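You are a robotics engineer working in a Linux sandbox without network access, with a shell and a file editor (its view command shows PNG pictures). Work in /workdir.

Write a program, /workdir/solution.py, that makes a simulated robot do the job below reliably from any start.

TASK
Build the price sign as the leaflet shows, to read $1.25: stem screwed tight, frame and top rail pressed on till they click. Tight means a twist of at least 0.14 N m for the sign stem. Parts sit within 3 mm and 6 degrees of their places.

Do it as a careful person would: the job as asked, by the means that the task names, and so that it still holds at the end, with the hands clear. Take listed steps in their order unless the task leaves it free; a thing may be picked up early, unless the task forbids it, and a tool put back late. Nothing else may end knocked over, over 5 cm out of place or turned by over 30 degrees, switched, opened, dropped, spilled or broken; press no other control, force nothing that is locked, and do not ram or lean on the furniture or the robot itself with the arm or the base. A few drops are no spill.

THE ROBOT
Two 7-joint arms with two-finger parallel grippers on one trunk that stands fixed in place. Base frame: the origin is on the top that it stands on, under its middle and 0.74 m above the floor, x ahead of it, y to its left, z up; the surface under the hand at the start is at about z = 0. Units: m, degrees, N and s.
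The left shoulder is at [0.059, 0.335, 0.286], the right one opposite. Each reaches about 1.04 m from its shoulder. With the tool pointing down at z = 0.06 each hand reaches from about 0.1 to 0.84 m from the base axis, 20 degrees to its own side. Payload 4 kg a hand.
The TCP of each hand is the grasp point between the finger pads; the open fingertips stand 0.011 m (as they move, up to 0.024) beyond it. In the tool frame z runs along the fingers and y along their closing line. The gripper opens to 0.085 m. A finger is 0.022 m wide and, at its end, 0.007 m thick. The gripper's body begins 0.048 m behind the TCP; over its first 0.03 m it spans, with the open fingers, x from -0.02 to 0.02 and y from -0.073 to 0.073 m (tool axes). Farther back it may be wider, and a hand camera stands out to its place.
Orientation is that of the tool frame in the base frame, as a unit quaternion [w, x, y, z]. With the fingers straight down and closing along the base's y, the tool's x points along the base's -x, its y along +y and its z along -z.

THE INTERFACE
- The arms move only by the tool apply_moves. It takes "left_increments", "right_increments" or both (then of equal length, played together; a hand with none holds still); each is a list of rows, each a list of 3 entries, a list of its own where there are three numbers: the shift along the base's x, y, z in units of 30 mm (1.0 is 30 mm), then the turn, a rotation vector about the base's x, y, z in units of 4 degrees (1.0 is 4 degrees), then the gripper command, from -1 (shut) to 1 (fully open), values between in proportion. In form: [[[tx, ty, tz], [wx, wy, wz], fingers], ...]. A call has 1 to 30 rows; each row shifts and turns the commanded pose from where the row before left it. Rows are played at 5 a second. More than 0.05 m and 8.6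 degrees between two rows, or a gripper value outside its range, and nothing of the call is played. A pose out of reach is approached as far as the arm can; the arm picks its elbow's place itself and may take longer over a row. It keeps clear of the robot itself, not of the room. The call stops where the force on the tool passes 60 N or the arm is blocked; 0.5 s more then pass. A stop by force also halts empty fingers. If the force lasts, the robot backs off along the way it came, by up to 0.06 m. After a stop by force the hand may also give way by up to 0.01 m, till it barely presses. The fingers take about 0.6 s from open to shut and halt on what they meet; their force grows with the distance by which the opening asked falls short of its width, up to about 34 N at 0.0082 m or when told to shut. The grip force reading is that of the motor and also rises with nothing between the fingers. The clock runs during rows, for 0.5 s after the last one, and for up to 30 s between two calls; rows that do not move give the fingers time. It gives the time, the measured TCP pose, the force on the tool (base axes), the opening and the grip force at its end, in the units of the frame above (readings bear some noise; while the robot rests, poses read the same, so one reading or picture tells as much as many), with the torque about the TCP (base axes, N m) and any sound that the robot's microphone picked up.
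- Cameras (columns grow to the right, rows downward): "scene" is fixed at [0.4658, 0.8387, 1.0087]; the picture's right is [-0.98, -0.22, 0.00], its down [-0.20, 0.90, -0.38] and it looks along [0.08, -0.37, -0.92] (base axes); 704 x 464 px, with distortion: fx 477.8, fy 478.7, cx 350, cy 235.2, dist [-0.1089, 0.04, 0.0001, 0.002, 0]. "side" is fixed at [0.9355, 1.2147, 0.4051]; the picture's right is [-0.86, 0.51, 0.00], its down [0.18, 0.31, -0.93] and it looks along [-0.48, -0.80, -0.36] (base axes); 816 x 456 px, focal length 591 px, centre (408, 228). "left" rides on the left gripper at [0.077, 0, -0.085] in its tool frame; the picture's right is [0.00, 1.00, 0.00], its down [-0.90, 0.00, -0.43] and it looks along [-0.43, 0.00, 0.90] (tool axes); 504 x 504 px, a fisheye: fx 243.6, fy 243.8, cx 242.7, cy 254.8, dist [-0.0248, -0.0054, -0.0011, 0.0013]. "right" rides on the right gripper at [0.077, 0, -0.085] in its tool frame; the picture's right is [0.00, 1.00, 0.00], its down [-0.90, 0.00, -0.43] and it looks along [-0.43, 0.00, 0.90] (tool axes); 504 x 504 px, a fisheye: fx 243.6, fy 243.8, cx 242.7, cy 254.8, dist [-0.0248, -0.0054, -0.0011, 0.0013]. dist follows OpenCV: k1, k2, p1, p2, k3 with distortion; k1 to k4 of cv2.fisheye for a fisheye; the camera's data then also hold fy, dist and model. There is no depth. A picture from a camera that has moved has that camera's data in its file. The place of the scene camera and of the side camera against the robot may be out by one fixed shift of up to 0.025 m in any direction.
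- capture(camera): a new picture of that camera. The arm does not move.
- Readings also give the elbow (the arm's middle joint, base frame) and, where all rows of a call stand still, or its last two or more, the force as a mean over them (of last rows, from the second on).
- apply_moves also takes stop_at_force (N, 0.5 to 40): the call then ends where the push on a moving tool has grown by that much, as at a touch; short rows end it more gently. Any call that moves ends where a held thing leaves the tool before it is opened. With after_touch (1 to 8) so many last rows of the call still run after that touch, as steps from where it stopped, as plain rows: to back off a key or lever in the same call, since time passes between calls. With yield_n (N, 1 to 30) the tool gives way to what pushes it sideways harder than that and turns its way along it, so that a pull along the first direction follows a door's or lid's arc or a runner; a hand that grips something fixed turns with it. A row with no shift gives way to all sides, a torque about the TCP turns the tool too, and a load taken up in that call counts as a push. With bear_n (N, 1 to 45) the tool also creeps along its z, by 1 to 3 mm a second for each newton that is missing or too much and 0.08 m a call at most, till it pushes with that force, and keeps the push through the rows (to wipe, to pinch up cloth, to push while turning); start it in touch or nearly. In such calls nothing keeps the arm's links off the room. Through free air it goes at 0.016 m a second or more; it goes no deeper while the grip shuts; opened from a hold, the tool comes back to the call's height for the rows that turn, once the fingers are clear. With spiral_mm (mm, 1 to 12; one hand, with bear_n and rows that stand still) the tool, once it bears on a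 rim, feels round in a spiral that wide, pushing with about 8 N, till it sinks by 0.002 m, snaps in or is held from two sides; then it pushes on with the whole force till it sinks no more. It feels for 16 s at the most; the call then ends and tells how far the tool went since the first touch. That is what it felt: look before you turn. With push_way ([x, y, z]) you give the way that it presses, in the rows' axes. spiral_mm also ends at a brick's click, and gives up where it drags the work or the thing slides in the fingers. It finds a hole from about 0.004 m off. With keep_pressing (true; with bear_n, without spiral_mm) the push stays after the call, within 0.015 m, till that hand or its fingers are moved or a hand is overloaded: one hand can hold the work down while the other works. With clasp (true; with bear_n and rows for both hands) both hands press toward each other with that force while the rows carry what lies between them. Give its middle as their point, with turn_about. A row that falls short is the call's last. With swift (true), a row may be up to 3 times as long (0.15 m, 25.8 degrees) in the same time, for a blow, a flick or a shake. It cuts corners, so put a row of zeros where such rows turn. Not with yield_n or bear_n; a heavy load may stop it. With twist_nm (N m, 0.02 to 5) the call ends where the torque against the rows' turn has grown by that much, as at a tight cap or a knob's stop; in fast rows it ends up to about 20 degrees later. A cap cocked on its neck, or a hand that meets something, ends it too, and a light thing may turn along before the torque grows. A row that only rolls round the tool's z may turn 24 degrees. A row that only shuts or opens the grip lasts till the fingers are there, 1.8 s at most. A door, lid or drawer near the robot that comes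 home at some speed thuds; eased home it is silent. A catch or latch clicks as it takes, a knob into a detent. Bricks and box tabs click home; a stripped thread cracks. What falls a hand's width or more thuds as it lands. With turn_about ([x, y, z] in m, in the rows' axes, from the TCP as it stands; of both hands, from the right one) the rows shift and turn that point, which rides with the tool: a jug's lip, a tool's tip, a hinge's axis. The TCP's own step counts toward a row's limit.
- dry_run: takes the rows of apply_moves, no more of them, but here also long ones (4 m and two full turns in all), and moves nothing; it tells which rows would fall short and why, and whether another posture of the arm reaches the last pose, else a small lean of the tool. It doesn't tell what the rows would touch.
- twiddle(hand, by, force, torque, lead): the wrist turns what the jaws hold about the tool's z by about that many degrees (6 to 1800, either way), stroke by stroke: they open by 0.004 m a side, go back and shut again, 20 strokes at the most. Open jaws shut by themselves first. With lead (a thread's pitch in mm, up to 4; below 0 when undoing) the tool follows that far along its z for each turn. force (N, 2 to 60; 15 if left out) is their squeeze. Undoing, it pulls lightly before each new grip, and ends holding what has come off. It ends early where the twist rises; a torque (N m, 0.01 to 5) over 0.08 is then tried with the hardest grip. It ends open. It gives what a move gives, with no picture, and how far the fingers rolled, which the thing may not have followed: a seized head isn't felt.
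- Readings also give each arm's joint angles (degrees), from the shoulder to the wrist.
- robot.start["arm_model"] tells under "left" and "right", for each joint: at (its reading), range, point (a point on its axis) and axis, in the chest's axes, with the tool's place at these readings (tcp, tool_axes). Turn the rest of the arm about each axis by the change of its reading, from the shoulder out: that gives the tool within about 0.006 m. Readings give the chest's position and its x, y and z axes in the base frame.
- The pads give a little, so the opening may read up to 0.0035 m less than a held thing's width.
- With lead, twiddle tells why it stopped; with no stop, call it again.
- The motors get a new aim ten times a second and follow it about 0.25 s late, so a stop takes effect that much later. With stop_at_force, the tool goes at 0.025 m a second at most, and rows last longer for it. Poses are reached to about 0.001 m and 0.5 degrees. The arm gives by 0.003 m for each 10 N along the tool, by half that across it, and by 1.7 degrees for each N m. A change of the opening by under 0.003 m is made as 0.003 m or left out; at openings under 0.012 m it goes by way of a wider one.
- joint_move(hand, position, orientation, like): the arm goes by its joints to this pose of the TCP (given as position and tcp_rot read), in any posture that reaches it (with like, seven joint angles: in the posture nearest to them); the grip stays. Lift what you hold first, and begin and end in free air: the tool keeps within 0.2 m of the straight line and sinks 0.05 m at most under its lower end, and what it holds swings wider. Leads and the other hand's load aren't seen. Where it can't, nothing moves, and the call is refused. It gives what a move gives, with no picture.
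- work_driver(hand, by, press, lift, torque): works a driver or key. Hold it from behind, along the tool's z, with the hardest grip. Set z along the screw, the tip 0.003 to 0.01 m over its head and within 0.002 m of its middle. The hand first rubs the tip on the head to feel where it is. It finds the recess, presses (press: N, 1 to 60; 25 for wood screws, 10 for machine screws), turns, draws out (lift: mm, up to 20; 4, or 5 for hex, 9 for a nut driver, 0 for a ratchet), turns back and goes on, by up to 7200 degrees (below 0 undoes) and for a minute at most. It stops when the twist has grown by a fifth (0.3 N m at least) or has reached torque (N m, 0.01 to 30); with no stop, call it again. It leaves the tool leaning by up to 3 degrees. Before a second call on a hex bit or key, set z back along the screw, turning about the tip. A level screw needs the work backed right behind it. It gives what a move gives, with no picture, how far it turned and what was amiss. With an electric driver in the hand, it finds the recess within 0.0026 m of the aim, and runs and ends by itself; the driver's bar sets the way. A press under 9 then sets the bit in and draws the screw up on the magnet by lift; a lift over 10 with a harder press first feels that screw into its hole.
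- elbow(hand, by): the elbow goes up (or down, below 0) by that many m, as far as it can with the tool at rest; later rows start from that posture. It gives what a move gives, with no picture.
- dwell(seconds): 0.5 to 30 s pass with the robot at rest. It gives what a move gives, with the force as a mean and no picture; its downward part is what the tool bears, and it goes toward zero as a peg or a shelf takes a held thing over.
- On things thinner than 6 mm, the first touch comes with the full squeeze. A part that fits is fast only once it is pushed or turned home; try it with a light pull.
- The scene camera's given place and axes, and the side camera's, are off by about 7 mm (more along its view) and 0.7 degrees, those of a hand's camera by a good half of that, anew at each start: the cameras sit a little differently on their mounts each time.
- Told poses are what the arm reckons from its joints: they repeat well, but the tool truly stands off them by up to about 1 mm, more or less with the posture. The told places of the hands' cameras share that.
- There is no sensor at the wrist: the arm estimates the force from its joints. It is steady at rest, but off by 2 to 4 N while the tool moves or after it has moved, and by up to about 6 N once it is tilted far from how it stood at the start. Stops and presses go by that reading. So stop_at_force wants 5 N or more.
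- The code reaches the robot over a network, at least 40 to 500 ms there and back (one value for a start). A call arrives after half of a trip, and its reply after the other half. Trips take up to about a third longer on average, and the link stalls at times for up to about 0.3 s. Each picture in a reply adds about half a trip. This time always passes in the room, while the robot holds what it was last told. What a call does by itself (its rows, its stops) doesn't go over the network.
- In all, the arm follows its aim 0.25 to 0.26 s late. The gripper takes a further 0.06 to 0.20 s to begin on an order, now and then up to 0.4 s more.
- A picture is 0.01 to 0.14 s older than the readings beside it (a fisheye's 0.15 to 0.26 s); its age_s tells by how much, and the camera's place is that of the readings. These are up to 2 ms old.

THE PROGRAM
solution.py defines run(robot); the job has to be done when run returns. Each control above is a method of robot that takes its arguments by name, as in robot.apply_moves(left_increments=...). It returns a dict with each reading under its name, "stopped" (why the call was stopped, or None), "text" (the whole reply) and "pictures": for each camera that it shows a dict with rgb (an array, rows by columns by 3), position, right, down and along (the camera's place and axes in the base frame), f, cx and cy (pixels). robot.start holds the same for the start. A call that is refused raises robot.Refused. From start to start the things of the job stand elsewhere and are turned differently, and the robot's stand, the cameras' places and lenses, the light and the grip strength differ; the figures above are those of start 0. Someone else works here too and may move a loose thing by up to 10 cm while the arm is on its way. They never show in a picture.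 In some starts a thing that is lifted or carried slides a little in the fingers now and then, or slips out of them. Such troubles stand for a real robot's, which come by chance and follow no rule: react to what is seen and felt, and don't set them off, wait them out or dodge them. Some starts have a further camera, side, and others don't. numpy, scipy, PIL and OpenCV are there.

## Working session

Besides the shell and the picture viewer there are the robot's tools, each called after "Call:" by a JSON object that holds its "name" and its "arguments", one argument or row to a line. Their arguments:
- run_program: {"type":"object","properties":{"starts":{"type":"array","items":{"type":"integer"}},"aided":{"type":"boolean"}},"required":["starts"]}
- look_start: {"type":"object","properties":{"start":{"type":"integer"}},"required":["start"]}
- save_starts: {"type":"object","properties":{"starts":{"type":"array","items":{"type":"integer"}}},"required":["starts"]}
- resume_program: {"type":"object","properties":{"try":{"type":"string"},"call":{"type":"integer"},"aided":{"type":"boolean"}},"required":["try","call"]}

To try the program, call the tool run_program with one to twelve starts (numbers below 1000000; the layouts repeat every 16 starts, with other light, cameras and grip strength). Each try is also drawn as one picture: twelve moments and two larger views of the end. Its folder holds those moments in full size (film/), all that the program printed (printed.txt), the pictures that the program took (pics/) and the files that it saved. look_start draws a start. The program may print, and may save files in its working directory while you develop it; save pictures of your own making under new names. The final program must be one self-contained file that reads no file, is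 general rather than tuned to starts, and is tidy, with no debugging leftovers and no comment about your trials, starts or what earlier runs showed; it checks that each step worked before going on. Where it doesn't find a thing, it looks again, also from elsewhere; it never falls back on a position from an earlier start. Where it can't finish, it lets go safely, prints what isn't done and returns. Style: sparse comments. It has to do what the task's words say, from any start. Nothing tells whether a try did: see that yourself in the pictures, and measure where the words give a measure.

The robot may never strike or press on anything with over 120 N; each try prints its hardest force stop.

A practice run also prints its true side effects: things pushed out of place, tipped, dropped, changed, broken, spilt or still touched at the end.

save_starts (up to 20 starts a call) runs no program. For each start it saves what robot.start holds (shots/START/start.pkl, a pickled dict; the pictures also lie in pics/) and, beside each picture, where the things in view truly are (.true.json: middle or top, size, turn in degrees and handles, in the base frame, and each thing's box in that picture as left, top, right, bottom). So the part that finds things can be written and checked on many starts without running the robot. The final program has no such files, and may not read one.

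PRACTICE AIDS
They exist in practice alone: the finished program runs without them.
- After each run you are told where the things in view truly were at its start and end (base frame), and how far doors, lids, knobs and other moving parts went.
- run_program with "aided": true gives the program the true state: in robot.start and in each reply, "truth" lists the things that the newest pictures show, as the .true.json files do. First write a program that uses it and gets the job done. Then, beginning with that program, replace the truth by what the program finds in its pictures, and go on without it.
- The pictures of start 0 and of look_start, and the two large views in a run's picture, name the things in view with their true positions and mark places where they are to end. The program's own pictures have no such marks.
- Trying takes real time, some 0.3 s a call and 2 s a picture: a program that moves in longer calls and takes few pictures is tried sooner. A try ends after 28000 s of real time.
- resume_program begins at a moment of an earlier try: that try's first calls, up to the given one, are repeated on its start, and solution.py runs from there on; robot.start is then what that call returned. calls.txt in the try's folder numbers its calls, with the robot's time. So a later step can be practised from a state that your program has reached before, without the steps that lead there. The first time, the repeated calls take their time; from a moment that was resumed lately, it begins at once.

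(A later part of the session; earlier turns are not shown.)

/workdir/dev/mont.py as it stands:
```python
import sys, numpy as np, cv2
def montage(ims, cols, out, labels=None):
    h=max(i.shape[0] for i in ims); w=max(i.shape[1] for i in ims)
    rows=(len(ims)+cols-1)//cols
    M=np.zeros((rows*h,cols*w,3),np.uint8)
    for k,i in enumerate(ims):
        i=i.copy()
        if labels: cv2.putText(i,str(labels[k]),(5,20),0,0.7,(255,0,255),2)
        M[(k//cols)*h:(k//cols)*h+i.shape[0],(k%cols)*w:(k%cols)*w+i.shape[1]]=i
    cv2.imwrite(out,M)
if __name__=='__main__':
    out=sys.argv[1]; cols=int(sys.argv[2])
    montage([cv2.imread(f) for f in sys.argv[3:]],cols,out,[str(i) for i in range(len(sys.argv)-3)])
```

View /workdir/dev/m1.png

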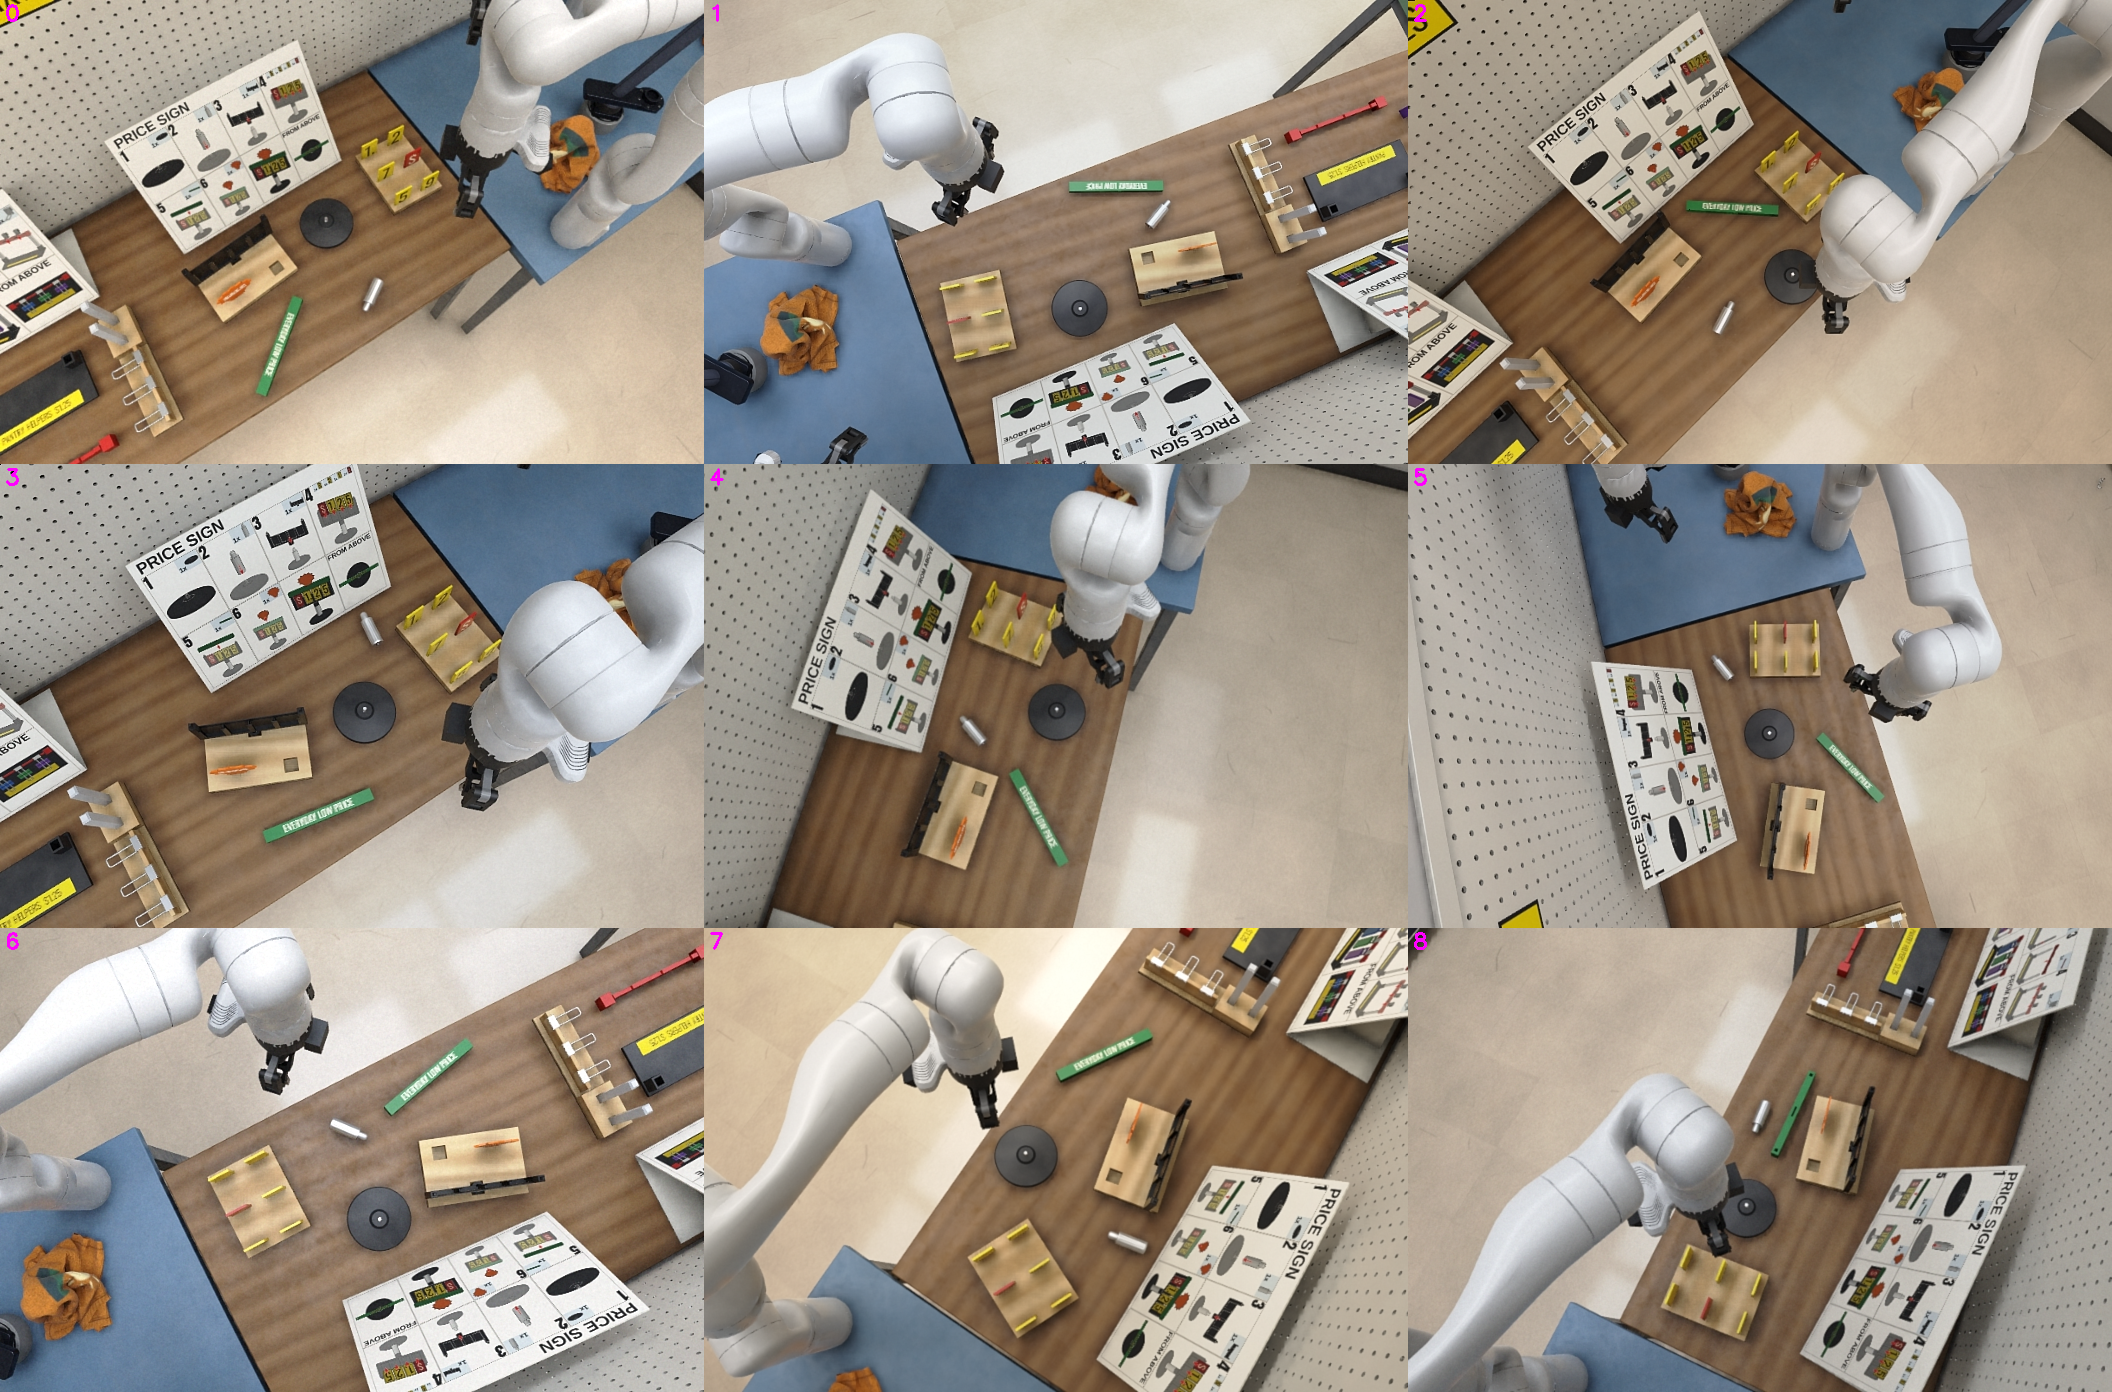

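View /workdir/dev/m2.png

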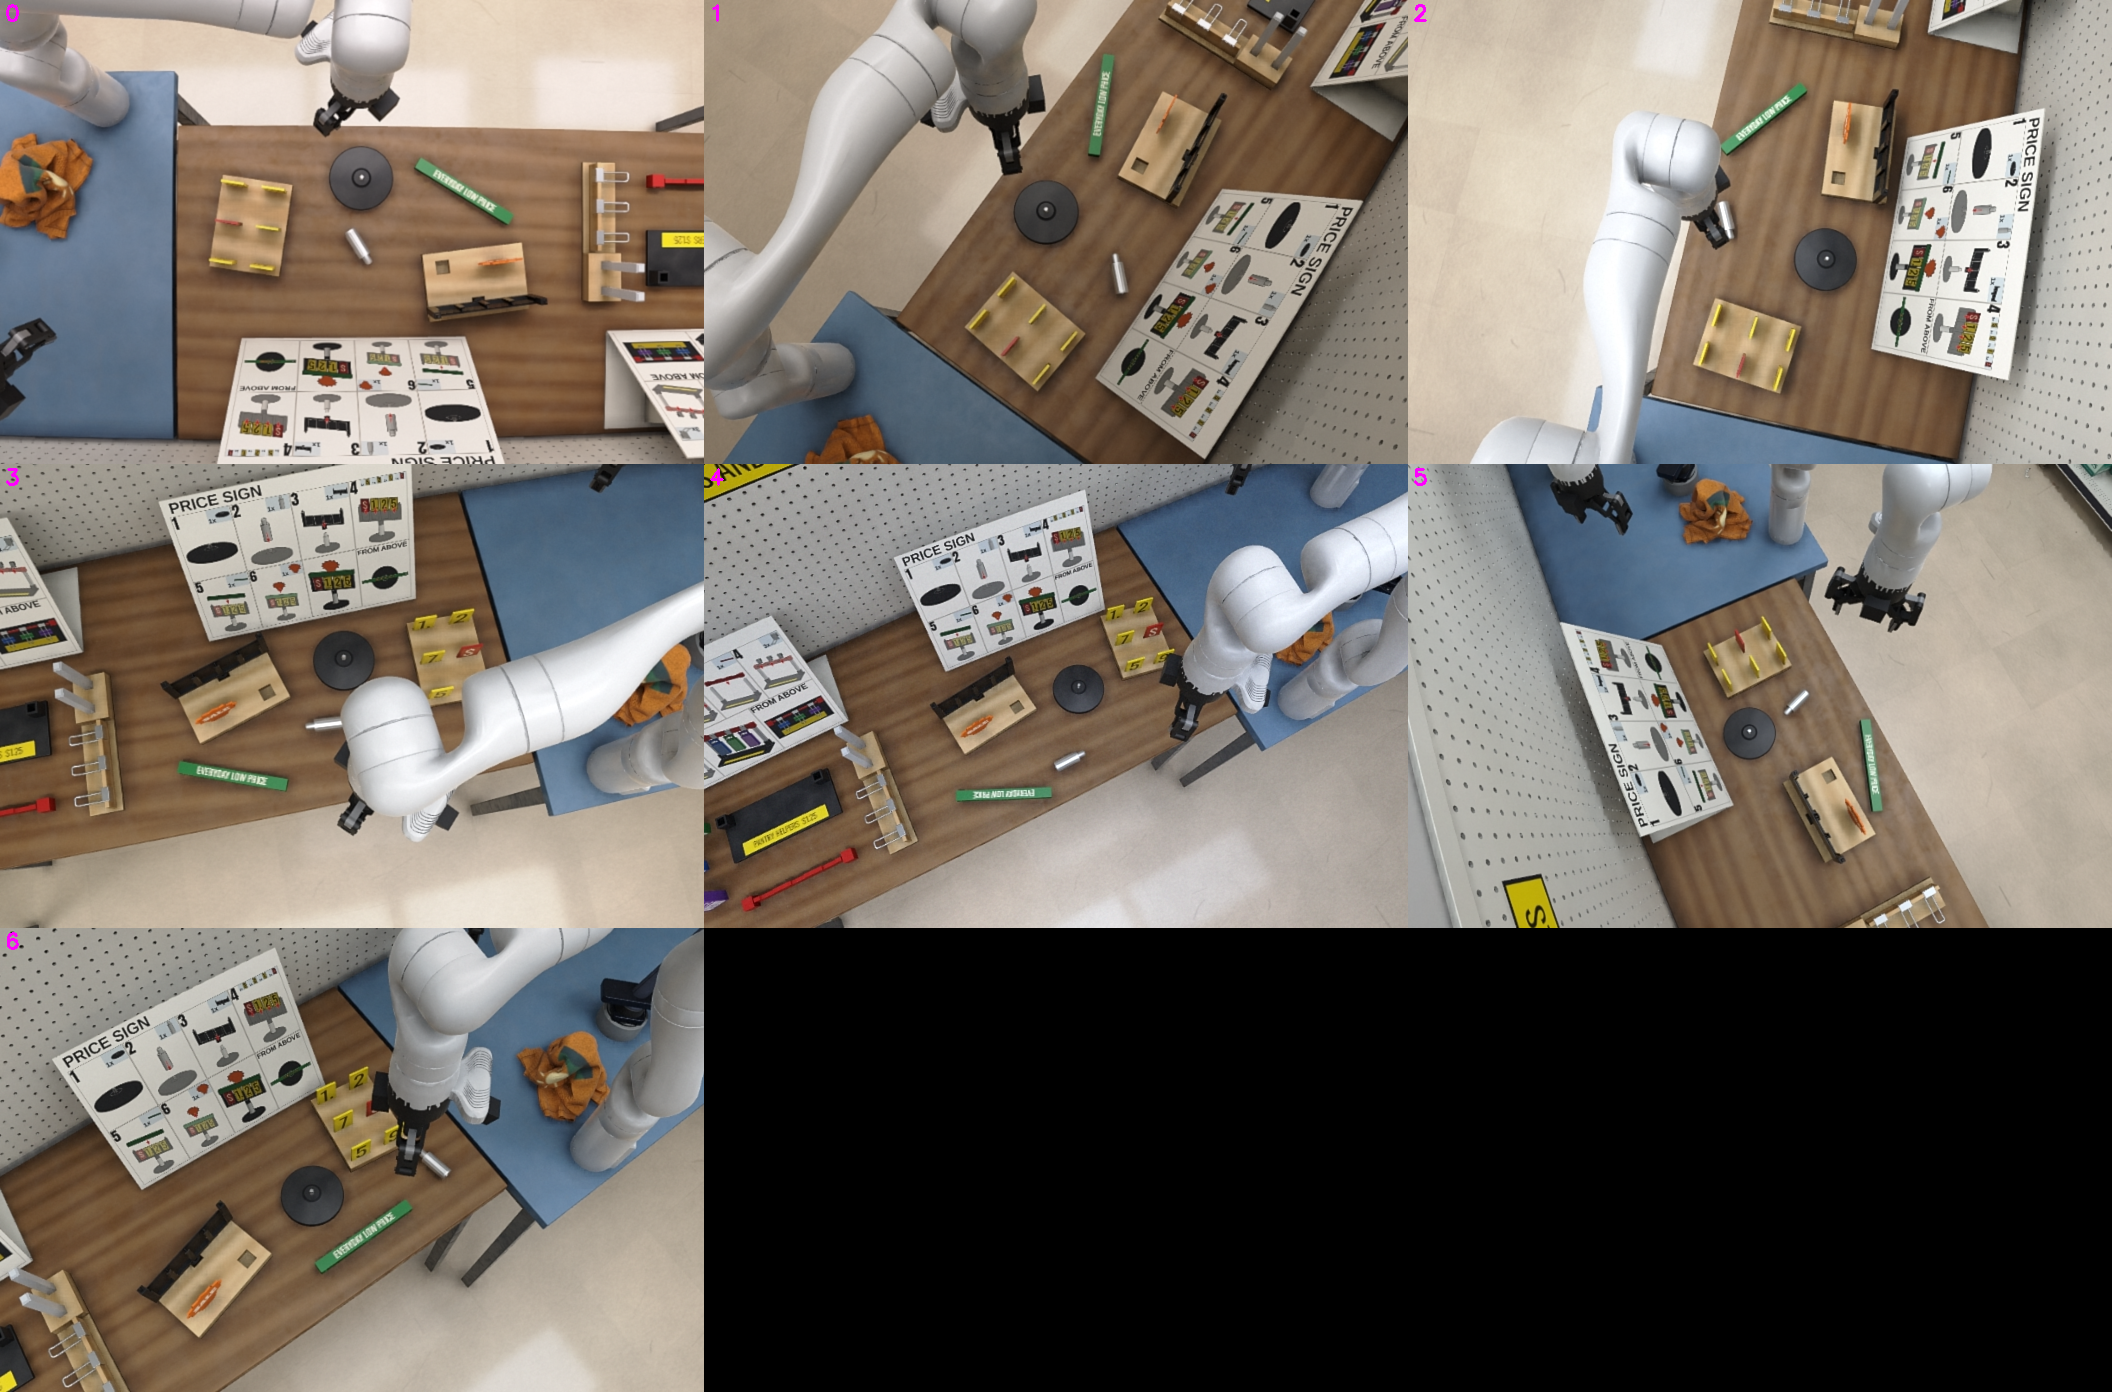

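```bash
cd /workdir && python3 -c "
import json,pickle
for s in range(16):
    d=pickle.load(open(f'shots/{s}/start.pkl','rb'))
    print('==',s,d['left_position'],d['right_position'],d['chest position'],d['pictures']['scene']['position'],d['pictures']['scene']['rgb'].shape,d['pictures']['left']['rgb'].shape)
    T={}
    for c in ['scene','left','right','side']:
        for t in json.load(open(f'shots/{s}/pics/000_{c}.true.json'))['things']: T[t['name']]=t
    for n in sorted(T):
        t=T[n]; print('   ',n,t.get('centre'),t.get('size'),t.get('yaw'),t.get('tilt'))
" | head -150
```

```text
== 0 [0.3615, 0.4636, 0.3379] [0.3736, 0.0452, 0.2683] [0.0, 0.0, 0.2858] [0.4658 0.8387 1.0087] (464, 704, 3) (504, 504, 3)
    dollar tile [0.444, 0.249, 0.038] [0.04, 0.004, 0.066] -137.0 0
    numeral block [0.47, 0.273, 0.01] [0.13, 0.17, 0.019] -137.0 0
    numeral five tile [0.449, 0.349, 0.038] [0.04, 0.004, 0.066] -137.0 0
    numeral nine tile [0.396, 0.3, 0.038] [0.04, 0.004, 0.066] -137.0 0
    numeral one tile [0.544, 0.247, 0.038] [0.04, 0.004, 0.066] -137.0 0
    numeral seven tile [0.497, 0.298, 0.038] [0.04, 0.004, 0.066] -137.0 0
    numeral two tile [0.492, 0.198, 0.038] [0.04, 0.004, 0.066] -137.0 0
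    orange t-shirt [0.089, 0.135, 0.035] None None None
    sale flash [0.745, 0.639, 0.044] [0.084, 0.003, 0.073] -129.0 0
    sign foot [0.603, 0.432, 0.016] [0.12, 0.12, 0.032] 150.0 0
    sign frame [0.778, 0.56, 0.059] [0.201, 0.024, 0.108] -129.0 0
    sign stem [0.471, 0.576, 0.012] [0.024, 0.024, 0.072] 78.0 90
    top rail [0.633, 0.716, 0.008] [0.207, 0.016, 0.022] -96.0 90
== 1 [0.3804, 0.5403, 0.347] [0.3712, 0.0605, 0.2887] [0.0001, 0.0001, 0.2856] [0.564  0.4383 1.0472] (464, 704, 3) (504, 504, 3)
    dollar tile [0.399, 0.307, 0.038] [0.04, 0.004, 0.066] -143.0 0
    numeral block [0.428, 0.328, 0.01] [0.13, 0.17, 0.019] -143.0 0
    numeral five tile [0.415, 0.406, 0.038] [0.04, 0.004, 0.066] -143.0 0
    numeral nine tile [0.357, 0.363, 0.038] [0.04, 0.004, 0.066] -143.0 0
    numeral one tile [0.498, 0.294, 0.038] [0.04, 0.004, 0.066] -143.0 0
    numeral seven tile [0.456, 0.35, 0.038] [0.04, 0.004, 0.066] -143.0 0
    numeral two tile [0.441, 0.251, 0.038] [0.04, 0.004, 0.066] -143.0 0
    orange t-shirt [0.089, 0.135, 0.035] None None None
    sale flash [0.791, 0.645, 0.044] [0.084, 0.003, 0.073] -145.0 0
    sign foot [0.619, 0.431, 0.016] [0.12, 0.12, 0.032] -151.0 0
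    sign frame [0.802, 0.561, 0.059] [0.201, 0.024, 0.108] -145.0 0
    sign stem [0.696, 0.687, 0.012] [0.024, 0.024, 0.072] 74.0 90
    top rail [0.586, 0.705, 0.008] [0.207, 0.016, 0.022] 25.0 90
== 2 [0.4116, 0.6296, 0.2738] [0.371, 0.0616, 0.3049] [0.0, -0.0002, 0.2859] [0.5157 0.7677 1.014 ] (464, 704, 3) (504, 504, 3)
    dollar tile [0.399, 0.304, 0.038] [0.04, 0.004, 0.066] -137.0 0
    fitting block [0.754, 0.545, 0.01] [0.19, 0.125, 0.019] -131.0 0
    numeral block [0.426, 0.329, 0.01] [0.13, 0.17, 0.019] -137.0 0
    numeral five tile [0.404, 0.405, 0.038] [0.04, 0.004, 0.066] -137.0 0
    numeral nine tile [0.351, 0.355, 0.038] [0.04, 0.004, 0.066] -137.0 0
    numeral one tile [0.5, 0.303, 0.038] [0.04, 0.004, 0.066] -137.0 0
    numeral seven tile [0.452, 0.354, 0.038] [0.04, 0.004, 0.066] -137.0 0
    numeral two tile [0.447, 0.254, 0.038] [0.04, 0.004, 0.066] -137.0 0
    orange t-shirt [0.089, 0.135, 0.035] None None None
    sale flash [0.754, 0.598, 0.044] [0.084, 0.003, 0.073] -131.0 0
    sign foot [0.449, 0.556, 0.016] [0.12, 0.12, 0.032] 43.0 0
    sign frame [0.784, 0.518, 0.059] [0.201, 0.024, 0.108] -131.0 0
    sign stem [0.592, 0.644, 0.012] [0.024, 0.024, 0.072] -117.0 90
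    top rail [0.58, 0.401, 0.008] [0.207, 0.016, 0.022] -3.0 90
== 3 [0.4071, 0.592, 0.3482] [0.3761, 0.0081, 0.2458] [0.0, -0.0001, 0.2858] [0.5152 0.7404 0.9939] (464, 704, 3) (504, 504, 3)
    dollar tile [0.405, 0.277, 0.038] [0.04, 0.004, 0.066] -130.0 0
    numeral block [0.428, 0.305, 0.01] [0.13, 0.17, 0.019] -130.0 0
    numeral five tile [0.398, 0.377, 0.038] [0.04, 0.004, 0.066] -130.0 0
    numeral nine tile [0.352, 0.323, 0.038] [0.04, 0.004, 0.066] -130.0 0
    numeral one tile [0.505, 0.287, 0.038] [0.04, 0.004, 0.066] -130.0 0
    numeral seven tile [0.452, 0.332, 0.038] [0.04, 0.004, 0.066] -130.0 0
    numeral two tile [0.458, 0.232, 0.038] [0.04, 0.004, 0.066] -130.0 0
    orange t-shirt [0.089, 0.135, 0.035] None None None
    sale flash [0.762, 0.647, 0.044] [0.084, 0.003, 0.073] -159.0 0
    sign foot [0.559, 0.481, 0.016] [0.12, 0.12, 0.032] -34.0 0
    sign frame [0.752, 0.562, 0.059] [0.201, 0.024, 0.108] -159.0 0
    sign stem [0.584, 0.313, 0.012] [0.024, 0.024, 0.072] -53.0 90
    top rail [0.599, 0.687, 0.008] [0.207, 0.016, 0.022] 35.0 90
== 4 [0.4441, 0.5146, 0.2997] [0.3752, 0.0262, 0.3063] [0.0001, -0.0001, 0.2857] [0.6159 0.7241 1.0347] (464, 704, 3) (504, 504, 3)
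    dollar tile [0.445, 0.284, 0.038] [0.04, 0.004, 0.066] -143.0 0
    fitting block [0.777, 0.585, 0.01] [0.19, 0.125, 0.019] -139.0 0
    leaflet [0.708, 0.224, 0.133] [0.42, 0.193, 0.265] -133.0 0
    numeral block [0.473, 0.305, 0.01] [0.13, 0.17, 0.019] -143.0 0
    numeral five tile [0.46, 0.383, 0.038] [0.04, 0.004, 0.066] -143.0 0
    numeral nine tile [0.403, 0.34, 0.038] [0.04, 0.004, 0.066] -143.0 0
    numeral one tile [0.544, 0.271, 0.038] [0.04, 0.004, 0.066] -143.0 0
    numeral seven tile [0.502, 0.327, 0.038] [0.04, 0.004, 0.066] -143.0 0
    numeral two tile [0.487, 0.228, 0.038] [0.04, 0.004, 0.066] -143.0 0
    orange t-shirt [0.089, 0.135, 0.035] None None None
    sale flash [0.785, 0.638, 0.044] [0.084, 0.003, 0.073] -139.0 0
    sign foot [0.494, 0.513, 0.016] [0.12, 0.12, 0.032] -47.0 0
    sign frame [0.804, 0.555, 0.059] [0.201, 0.024, 0.108] -139.0 0
    sign stem [0.664, 0.458, 0.012] [0.024, 0.024, 0.072] -80.0 90
    top rail [0.636, 0.678, 0.008] [0.207, 0.016, 0.022] -92.0 90
== 5 [0.4538, 0.5916, 0.2513] [0.3724, 0.0486, 0.2731] [0.0001, 0.0, 0.2858] [0.6664 0.4562 1.0287] (464, 704, 3) (504, 504, 3)
    dollar tile [0.364, 0.362, 0.038] [0.04, 0.004, 0.066] -150.0 0
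    fitting block [0.755, 0.598, 0.01] [0.19, 0.125, 0.019] -159.0 0
    numeral block [0.395, 0.38, 0.01] [0.13, 0.17, 0.019] -150.0 0
    numeral five tile [0.391, 0.459, 0.038] [0.04, 0.004, 0.066] -150.0 0
    numeral nine tile [0.329, 0.423, 0.038] [0.04, 0.004, 0.066] -150.0 0
    numeral one tile [0.461, 0.337, 0.038] [0.04, 0.004, 0.066] -150.0 0
    numeral seven tile [0.426, 0.398, 0.038] [0.04, 0.004, 0.066] -150.0 0
    numeral two tile [0.398, 0.301, 0.038] [0.04, 0.004, 0.066] -150.0 0
    orange t-shirt [0.089, 0.135, 0.035] None None None
    sale flash [0.78, 0.645, 0.044] [0.084, 0.003, 0.073] -159.0 0
    sign foot [0.59, 0.445, 0.016] [0.12, 0.12, 0.032] -64.0 0
    sign frame [0.769, 0.561, 0.059] [0.201, 0.024, 0.108] -159.0 0
    sign stem [0.505, 0.266, 0.012] [0.024, 0.024, 0.072] -112.0 90
    top rail [0.567, 0.65, 0.008] [0.207, 0.016, 0.022] -107.0 90
== 6 [0.4083, 0.6317, 0.2905] [0.3753, 0.0203, 0.2473] [-0.0001, -0.0002, 0.2857] [0.5563 0.4391 1.0746] (464, 704, 3) (504, 504, 3)
    dollar tile [0.363, 0.379, 0.038] [0.04, 0.004, 0.066] -135.0 0
    fitting block [0.751, 0.587, 0.01] [0.19, 0.125, 0.019] -154.0 0
    numeral block [0.388, 0.405, 0.01] [0.13, 0.17, 0.019] -135.0 0
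    numeral five tile [0.364, 0.479, 0.038] [0.04, 0.004, 0.066] -135.0 0
    numeral nine tile [0.313, 0.428, 0.038] [0.04, 0.004, 0.066] -135.0 0
    numeral one tile [0.463, 0.381, 0.038] [0.04, 0.004, 0.066] -135.0 0
    numeral seven tile [0.414, 0.43, 0.038] [0.04, 0.004, 0.066] -135.0 0
    numeral two tile [0.413, 0.33, 0.038] [0.04, 0.004, 0.066] -135.0 0
    orange t-shirt [0.089, 0.135, 0.035] None None None
    sale flash [0.772, 0.636, 0.044] [0.084, 0.003, 0.073] -154.0 0
    sign foot [0.612, 0.441, 0.016] [0.12, 0.12, 0.032] -47.0 0
    sign frame [0.769, 0.551, 0.059] [0.201, 0.024, 0.108] -154.0 0
    sign stem [0.508, 0.582, 0.012] [0.024, 0.024, 0.072] -5.0 90
    top rail [0.622, 0.726, 0.008] [0.207, 0.016, 0.022] -122.0 90
== 7 [0.4354, 0.6135, 0.2649] [0.375, 0.0263, 0.2649] [0.0, -0.0002, 0.2857] [0.456  0.3145 1.074 ] (464, 704, 3) (504, 504, 3)
    dollar tile [0.394, 0.327, 0.038] [0.04, 0.004, 0.066] -159.0 0
    fitting block [0.693, 0.517, 0.01] [0.19, 0.125, 0.019] -123.0 0
    numeral block [0.428, 0.34, 0.01] [0.13, 0.17, 0.019] -159.0 0
    numeral five tile [0.436, 0.418, 0.038] [0.04, 0.004, 0.066] -159.0 0
    numeral nine tile [0.369, 0.392, 0.038] [0.04, 0.004, 0.066] -159.0 0
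    numeral one tile [0.486, 0.287, 0.038] [0.04, 0.004, 0.066] -159.0 0
    numeral seven tile [0.461, 0.352, 0.038] [0.04, 0.004, 0.066] -159.0 0
    numeral two tile [0.419, 0.261, 0.038] [0.04, 0.004, 0.066] -159.0 0
    orange t-shirt [0.089, 0.135, 0.035] None None None
    sale flash [0.685, 0.57, 0.044] [0.084, 0.003, 0.073] -123.0 0
    sign foot [0.478, 0.561, 0.016] [0.12, 0.12, 0.032] -74.0 0
    sign frame [0.727, 0.496, 0.059] [0.201, 0.024, 0.108] -123.0 0
    sign stem [0.627, 0.365, 0.012] [0.024, 0.024, 0.072] 147.0 90
    top rail [0.671, 0.729, 0.008] [0.207, 0.016, 0.022] -165.0 90
== 8 [0.4234, 0.4631, 0.3025] [0.375, 0.0284, 0.2996] [-0.0001, 0.0002, 0.2858] [0.4323 0.2643 1.0589] (464, 704, 3) (504, 504, 3)
    dollar tile [0.359, 0.357, 0.038] [0.04, 0.004, 0.066] -132.0 0
    fitting block [0.716, 0.579, 0.01] [0.19, 0.125, 0.019] -126.0 0
    leaflet [0.716, 0.276, 0.133] [0.42, 0.193, 0.265] -142.0 0
    numeral block [0.383, 0.384, 0.01] [0.13, 0.17, 0.019] -132.0 0
    numeral five tile [0.354, 0.458, 0.038] [0.04, 0.004, 0.066] -132.0 0
    numeral nine tile [0.306, 0.404, 0.038] [0.04, 0.004, 0.066] -132.0 0
    numeral one tile [0.459, 0.365, 0.038] [0.04, 0.004, 0.066] -132.0 0
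    numeral seven tile [0.406, 0.411, 0.038] [0.04, 0.004, 0.066] -132.0 0
    numeral two tile [0.411, 0.311, 0.038] [0.04, 0.004, 0.066] -132.0 0
    orange t-shirt [0.089, 0.135, 0.035] None None None
    sale flash [0.711, 0.632, 0.044] [0.084, 0.003, 0.073] -126.0 0
    sign foot [0.496, 0.518, 0.016] [0.12, 0.12, 0.032] -33.0 0
    sign frame [0.749, 0.556, 0.059] [0.201, 0.024, 0.108] -126.0 0
    sign stem [0.591, 0.69, 0.012] [0.024, 0.024, 0.072] -131.0 90
    top rail [0.66, 0.674, 0.011] [0.207, 0.016, 0.022] -135.0 0
== 9 [0.4306, 0.6172, 0.2584] [0.3722, 0.0542, 0.3362] [-0.0001, -0.0, 0.2859] [0.5527 0.4409 1.0827] (464, 704, 3) (504, 504, 3)
    dollar tile [0.395, 0.344, 0.038] [0.04, 0.004, 0.066] -143.0 0
    fitting block [0.794, 0.588, 0.01] [0.19, 0.125, 0.019] -128.0 0
    numeral block [0.424, 0.365, 0.01] [0.13, 0.17, 0.019] -143.0 0
    numeral five tile [0.411, 0.443, 0.038] [0.04, 0.004, 0.066] -143.0 0
    numeral nine tile [0.353, 0.4, 0.038] [0.04, 0.004, 0.066] -143.0 0
    numeral one tile [0.495, 0.33, 0.038] [0.04, 0.004, 0.066] -143.0 0
    numeral seven tile [0.453, 0.387, 0.038] [0.04, 0.004, 0.066] -143.0 0
    numeral two tile [0.437, 0.287, 0.038] [0.04, 0.004, 0.066] -143.0 0
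    orange t-shirt [0.089, 0.135, 0.035] None None None
    sale flash [0.791, 0.641, 0.044] [0.084, 0.003, 0.073] -128.0 0
    sign foot [0.505, 0.572, 0.016] [0.12, 0.12, 0.032] -149.0 0
    sign frame [0.825, 0.563, 0.059] [0.201, 0.024, 0.108] -128.0 0
    sign stem [0.594, 0.48, 0.012] [0.024, 0.024, 0.072] -13.0 90
    top rail [0.659, 0.693, 0.008] [0.207, 0.016, 0.022] -166.0 90
== 10 [0.4541, 0.6, 0.2947] [0.3693, 0.0713, 0.2595] [0.0, 0.0003, 0.286] [0.4839 0.3315 1.0411] (464, 704, 3) (504, 504, 3)Exception ignored on flushing sys.stdout:
BrokenPipeError: [Errno 32] Broken pipe
```

```bash
cd /workdir && python3 -c "
import cv2
a=cv2.imread('shots/3/pics/000_scene.png')[0:240,110:410]
b=cv2.imread('shots/12/pics/000_scene.png')[0:190,150:430]
cv2.imwrite('dev/l1.png',cv2.resize(a,None,fx=4,fy=4,interpolation=cv2.INTER_CUBIC))
"; python3 dev/mont.py dev/m3.png 2 shots/{0,1,2,3,4,5,6,8}/pics/000_side.png; python3 -c "
import json,pickle
for s in range(16):
    T={}
    for c in ['scene','left','right','side']:
        for t in json.load(open(f'shots/{s}/pics/000_{c}.true.json'))['things']: T[t['name']]=t
    print(s,' | '.join(f\"{n.split()[-1]} {T[n]['centre'][:2]} {T[n]['yaw']:.0f} {T[n]['tilt']}\" for n in ['sign foot','sign stem','top rail','sign frame','numeral block','leaflet'] if n in T), [n for n in T if n.split()[-1] not in ('tile','foot','stem','rail','frame','block','leaflet','flash','t-shirt')])
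"
```

```text
0 foot [0.603, 0.432] 150 0 | stem [0.471, 0.576] 78 90 | rail [0.633, 0.716] -96 90 | frame [0.778, 0.56] -129 0 | block [0.47, 0.273] -137 0 []
1 foot [0.619, 0.431] -151 0 | stem [0.696, 0.687] 74 90 | rail [0.586, 0.705] 25 90 | frame [0.802, 0.561] -145 0 | block [0.428, 0.328] -143 0 []
2 foot [0.449, 0.556] 43 0 | stem [0.592, 0.644] -117 90 | rail [0.58, 0.401] -3 90 | frame [0.784, 0.518] -131 0 | block [0.426, 0.329] -137 0 []
3 foot [0.559, 0.481] -34 0 | stem [0.584, 0.313] -53 90 | rail [0.599, 0.687] 35 90 | frame [0.752, 0.562] -159 0 | block [0.428, 0.305] -130 0 []
4 foot [0.494, 0.513] -47 0 | stem [0.664, 0.458] -80 90 | rail [0.636, 0.678] -92 90 | frame [0.804, 0.555] -139 0 | block [0.473, 0.305] -143 0 | leaflet [0.708, 0.224] -133 0 []
5 foot [0.59, 0.445] -64 0 | stem [0.505, 0.266] -112 90 | rail [0.567, 0.65] -107 90 | frame [0.769, 0.561] -159 0 | block [0.395, 0.38] -150 0 []
6 foot [0.612, 0.441] -47 0 | stem [0.508, 0.582] -5 90 | rail [0.622, 0.726] -122 90 | frame [0.769, 0.551] -154 0 | block [0.388, 0.405] -135 0 []
7 foot [0.478, 0.561] -74 0 | stem [0.627, 0.365] 147 90 | rail [0.671, 0.729] -165 90 | frame [0.727, 0.496] -123 0 | block [0.428, 0.34] -159 0 []
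8 foot [0.496, 0.518] -33 0 | stem [0.591, 0.69] -131 90 | rail [0.66, 0.674] -135 0 | frame [0.749, 0.556] -126 0 | block [0.383, 0.384] -132 0 | leaflet [0.716, 0.276] -142 0 []
9 foot [0.505, 0.572] -149 0 | stem [0.594, 0.48] -13 90 | rail [0.659, 0.693] -166 90 | frame [0.825, 0.563] -128 0 | block [0.424, 0.365] -143 0 []
10 foot [0.493, 0.545] 15 0 | stem [0.601, 0.41] 90 90 | rail [0.633, 0.734] -109 90 | frame [0.775, 0.599] -128 0 | block [0.42, 0.339] -140 0 []
11 foot [0.607, 0.432] -158 0 | stem [0.488, 0.597] -109 90 | rail [0.66, 0.73] -173 90 | frame [0.81, 0.545] -131 0 | block [0.394, 0.377] -141 0 []
12 foot [0.6, 0.432] -123 0 | stem [0.559, 0.558] 40 90 | rail [0.648, 0.734] 25 90 | frame [0.779, 0.586] -118 0 | block [0.432, 0.32] -136 0 []
13 foot [0.561, 0.463] 50 0 | stem [0.528, 0.63] -134 90 | rail [0.641, 0.747] -159 90 | frame [0.776, 0.555] -128 0 | block [0.463, 0.302] -145 0 []
14 foot [0.615, 0.427] -62 0 | stem [0.514, 0.504] -25 90 | rail [0.592, 0.709] -157 90 | frame [0.746, 0.619] -133 0 | block [0.448, 0.361] -132 0 | leaflet [0.698, 0.231] -135 0 []
15 foot [0.592, 0.521] -143 0 | stem [0.375, 0.417] -35 90 | rail [0.482, 0.583] 46 90 | frame [0.777, 0.681] -119 0 | block [0.53, 0.352] -142 0 []
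```

View /workdir/dev/l1.png

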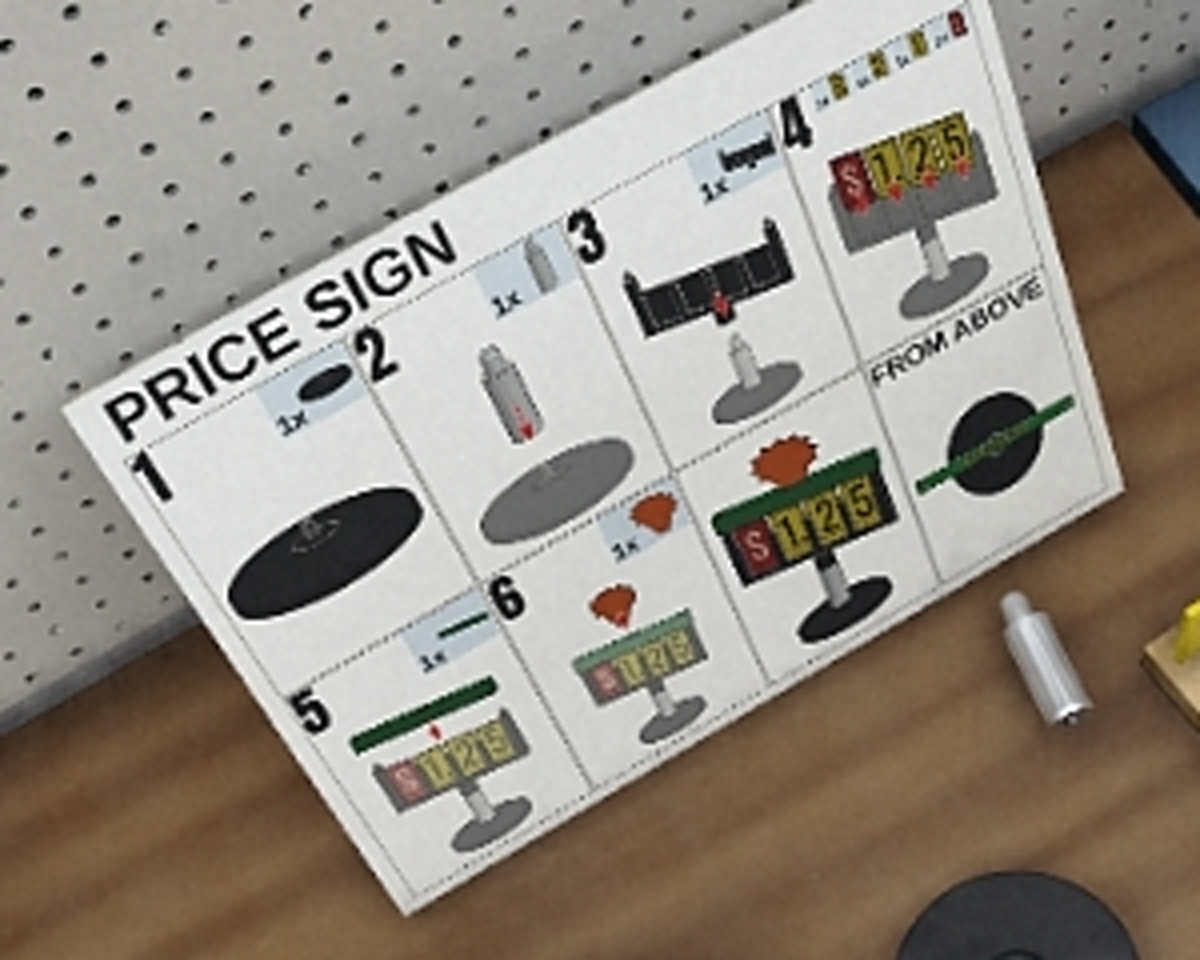

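View /workdir/dev/m3.png

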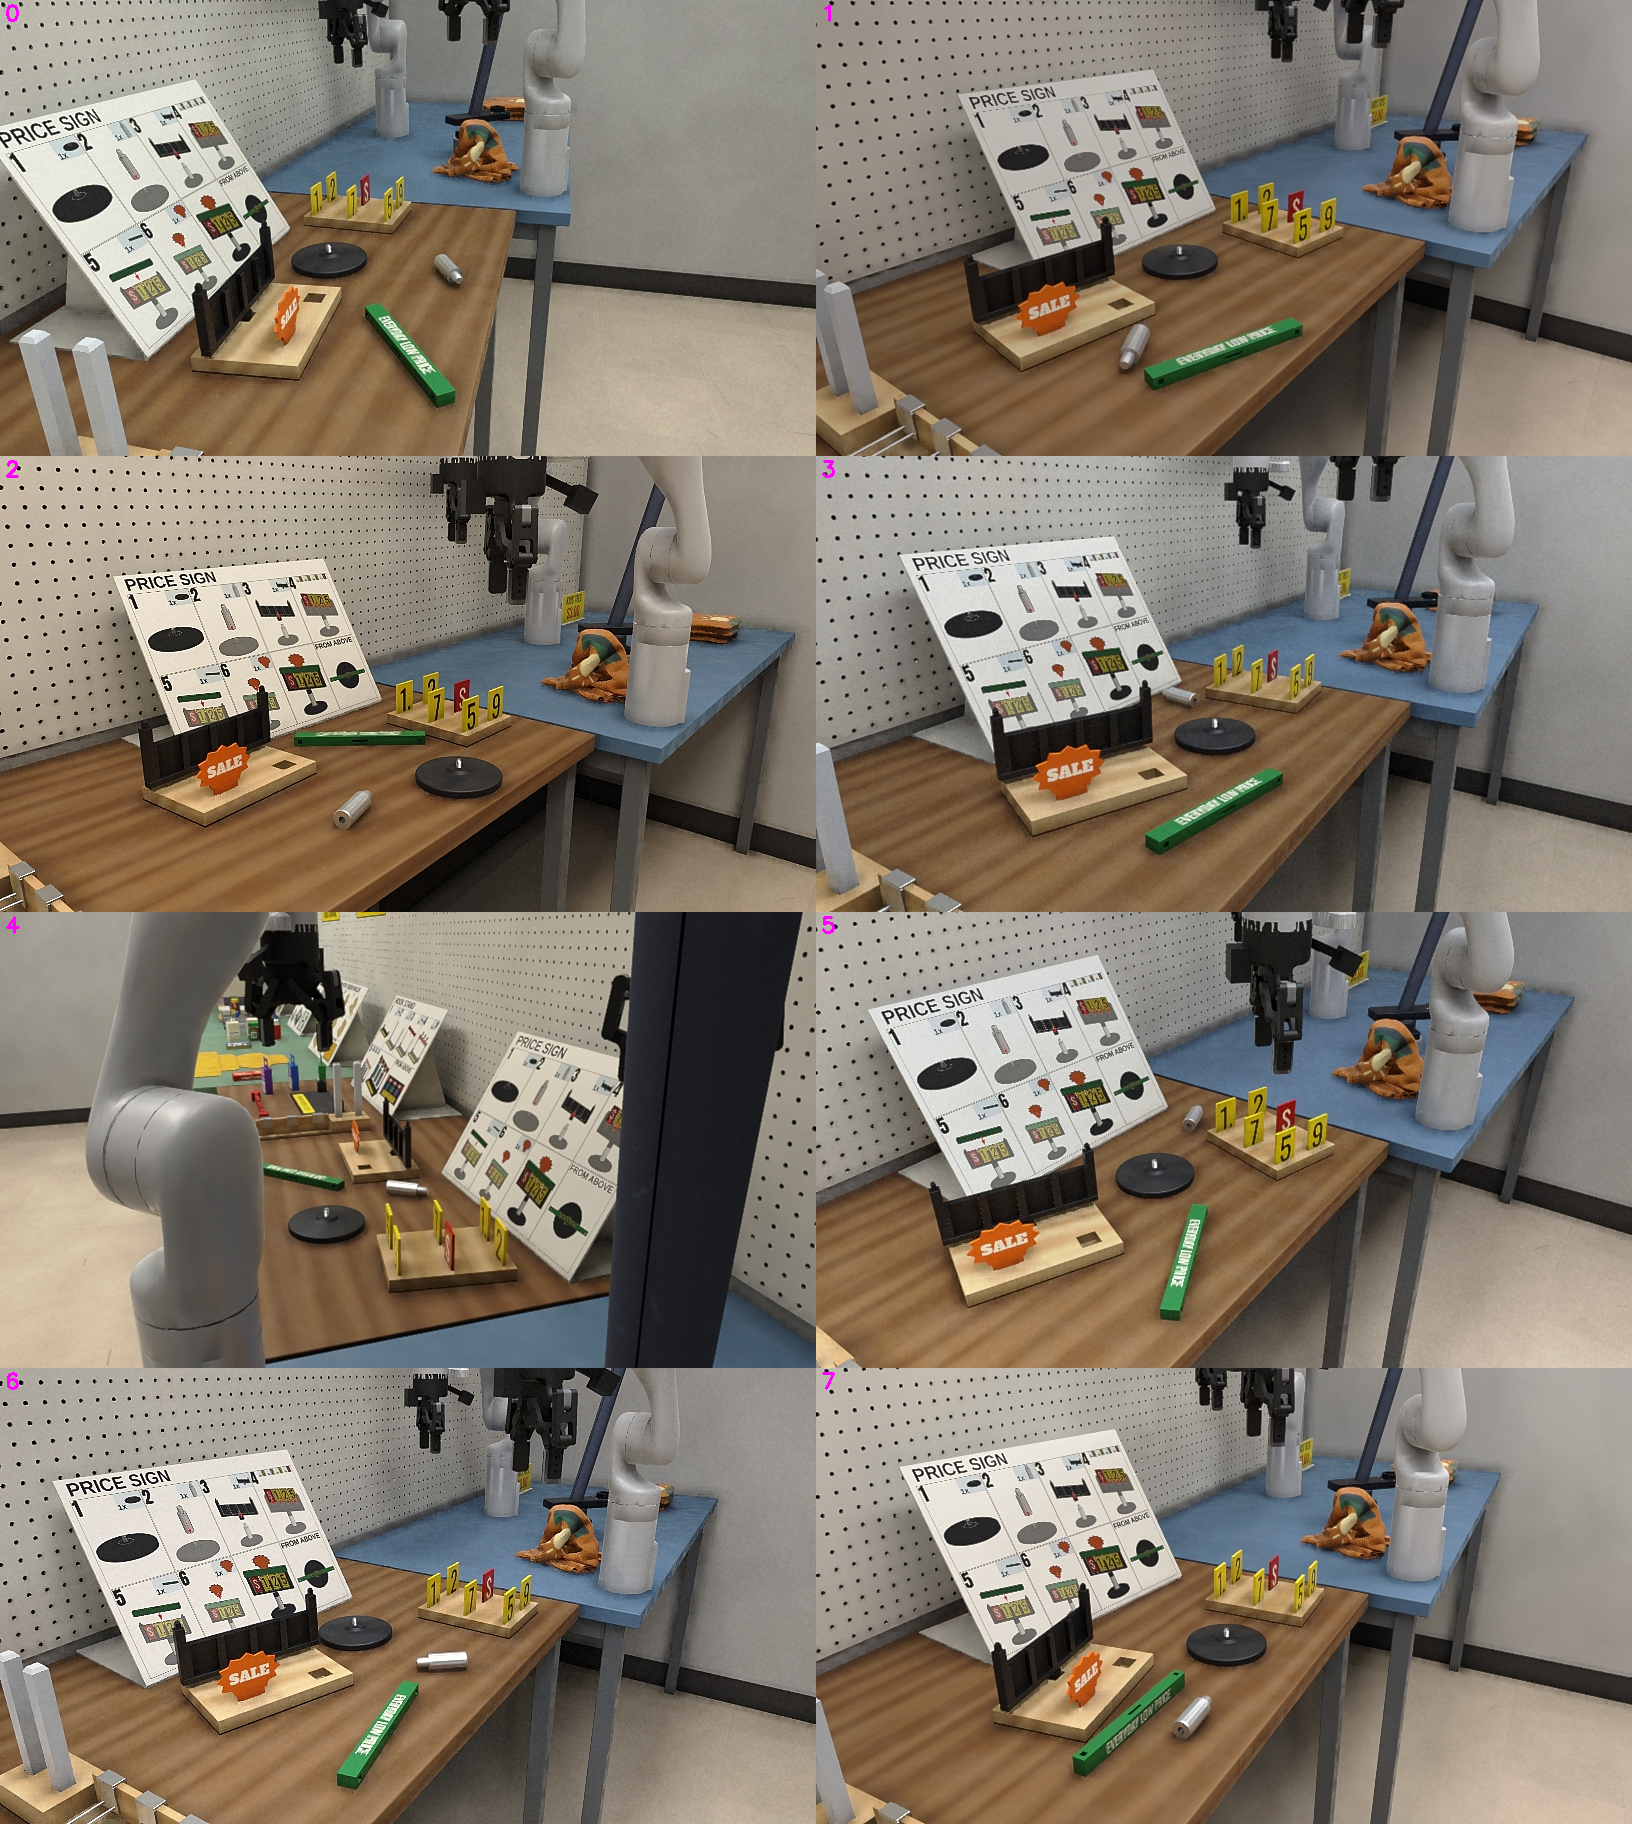

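```bash
cd /workdir && cat > dev/base.py <<'EOF'
import numpy as np, pickle, json
from scipy.spatial.transform import Rotation as Rot
def rv(v): return Rot.from_rotvec(np.radians(v)).as_matrix()
def down(yaw, pitch=0, roll=0):
    return rv([0,0,yaw]) @ np.diag([-1.,1,-1]) @ rv([0,pitch,0]) @ rv([roll,0,0])
class Bot:
    def __init__(s, robot):
        s.r=robot; s.last=robot.start; s.g={'left':1.,'right':1.}; s.shots=[]
    def pose(s,h='left'):
        q=s.last[h+'_tcp_rot']
        return np.array(s.last[h+'_position']), Rot.from_quat([q[1],q[2],q[3],q[0]]).as_matrix()
    def rows(s,h,rows,**kw):
        s.last=s.r.apply_moves(**{h+'_increments':rows},**kw)
        if s.last['stopped']: print('STOP',s.last['stopped'])
        return s.last
    def go(s,p,R=None,h='left',step=0.04,ang=8,**kw):
        p0,R0=s.pose(h)
        if R is None: R=R0
        d=np.array(p)-p0; w=np.degrees(Rot.from_matrix(R@R0.T).as_rotvec())
        n=int(max(1,np.ceil(np.linalg.norm(d)/step),np.ceil(np.linalg.norm(w)/ang)))
        rows=[[list(d/n/0.03),list(w/n/4),s.g[h]]]*n
        for i in range(0,n,30): s.rows(h,rows[i:i+30],**kw)
        p1,R1=s.pose(h)
        print('go',np.round(p,4),'err',np.round((p1-p)*1000,1),round(np.degrees(Rot.from_matrix(R1@R.T).magnitude()),2),s.last[h+'_joint angles'],list(s.last['pictures']))
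    def grip(s,g,h='left'):
        s.g[h]=g; s.rows(h,[[[0,0,0],[0,0,0],g]])
    def cap(s,c='left',tag=''):
        r=s.r.capture(camera=c); s.last={**s.last,**r}
        s.shots.append(dict(tag=tag,cam=c,pic=r['pictures'][c],rd={k:v for k,v in s.last.items() if k!='pictures'}))
        return r
    def save(s): pickle.dump(s.shots,open('shots.pkl','wb'))
EOF
cat > dev/e1.py <<'EOF'
def run(robot):
    b=Bot(robot)
    print(json.dumps(robot.start.get('truth')))
    T={t['name']:t for t in robot.start['truth']}
    b.go([0.45,0.5,0.3],down(-100))
    print(b.last['text'])
    r=b.cap(); print(r['text']); print(r.keys())
    def look(target,yaw,dist,pitch=0,tag=''):
        R=down(yaw,pitch)
        al=R@np.array([-0.43,0,0.9]); 
        cam=np.array(target)-al*dist
        p=cam-R@np.array([0.077,0,-0.085])
        b.go(p,R); b.cap(tag=tag)
    f=T['sign foot']['centre']
    look(f,-135,0.2); 
    c=np.array(T['sign frame']['centre']); y=T['sign frame']['yaw']
    b.go([c[0]-0.1,c[1]+0.1,0.25],down(y+90))
    look(c+[0,0,0.03],y+90,0.2)
    look(c+[0,0,0.05],y+90,0.18,-20)
    look(c+[0,0,0.05],y+90,0.18,20)
    look(c+[0,0,0.05],y,0.2,0)
    b.go([0.55,0.45,0.25],down(y+90))
    look([0.69,0.25,0.15],y+90,0.22,-25)
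    b.save()
EOF
cat dev/base.py dev/e1.py > solution.py
```

```text
(no output)
```

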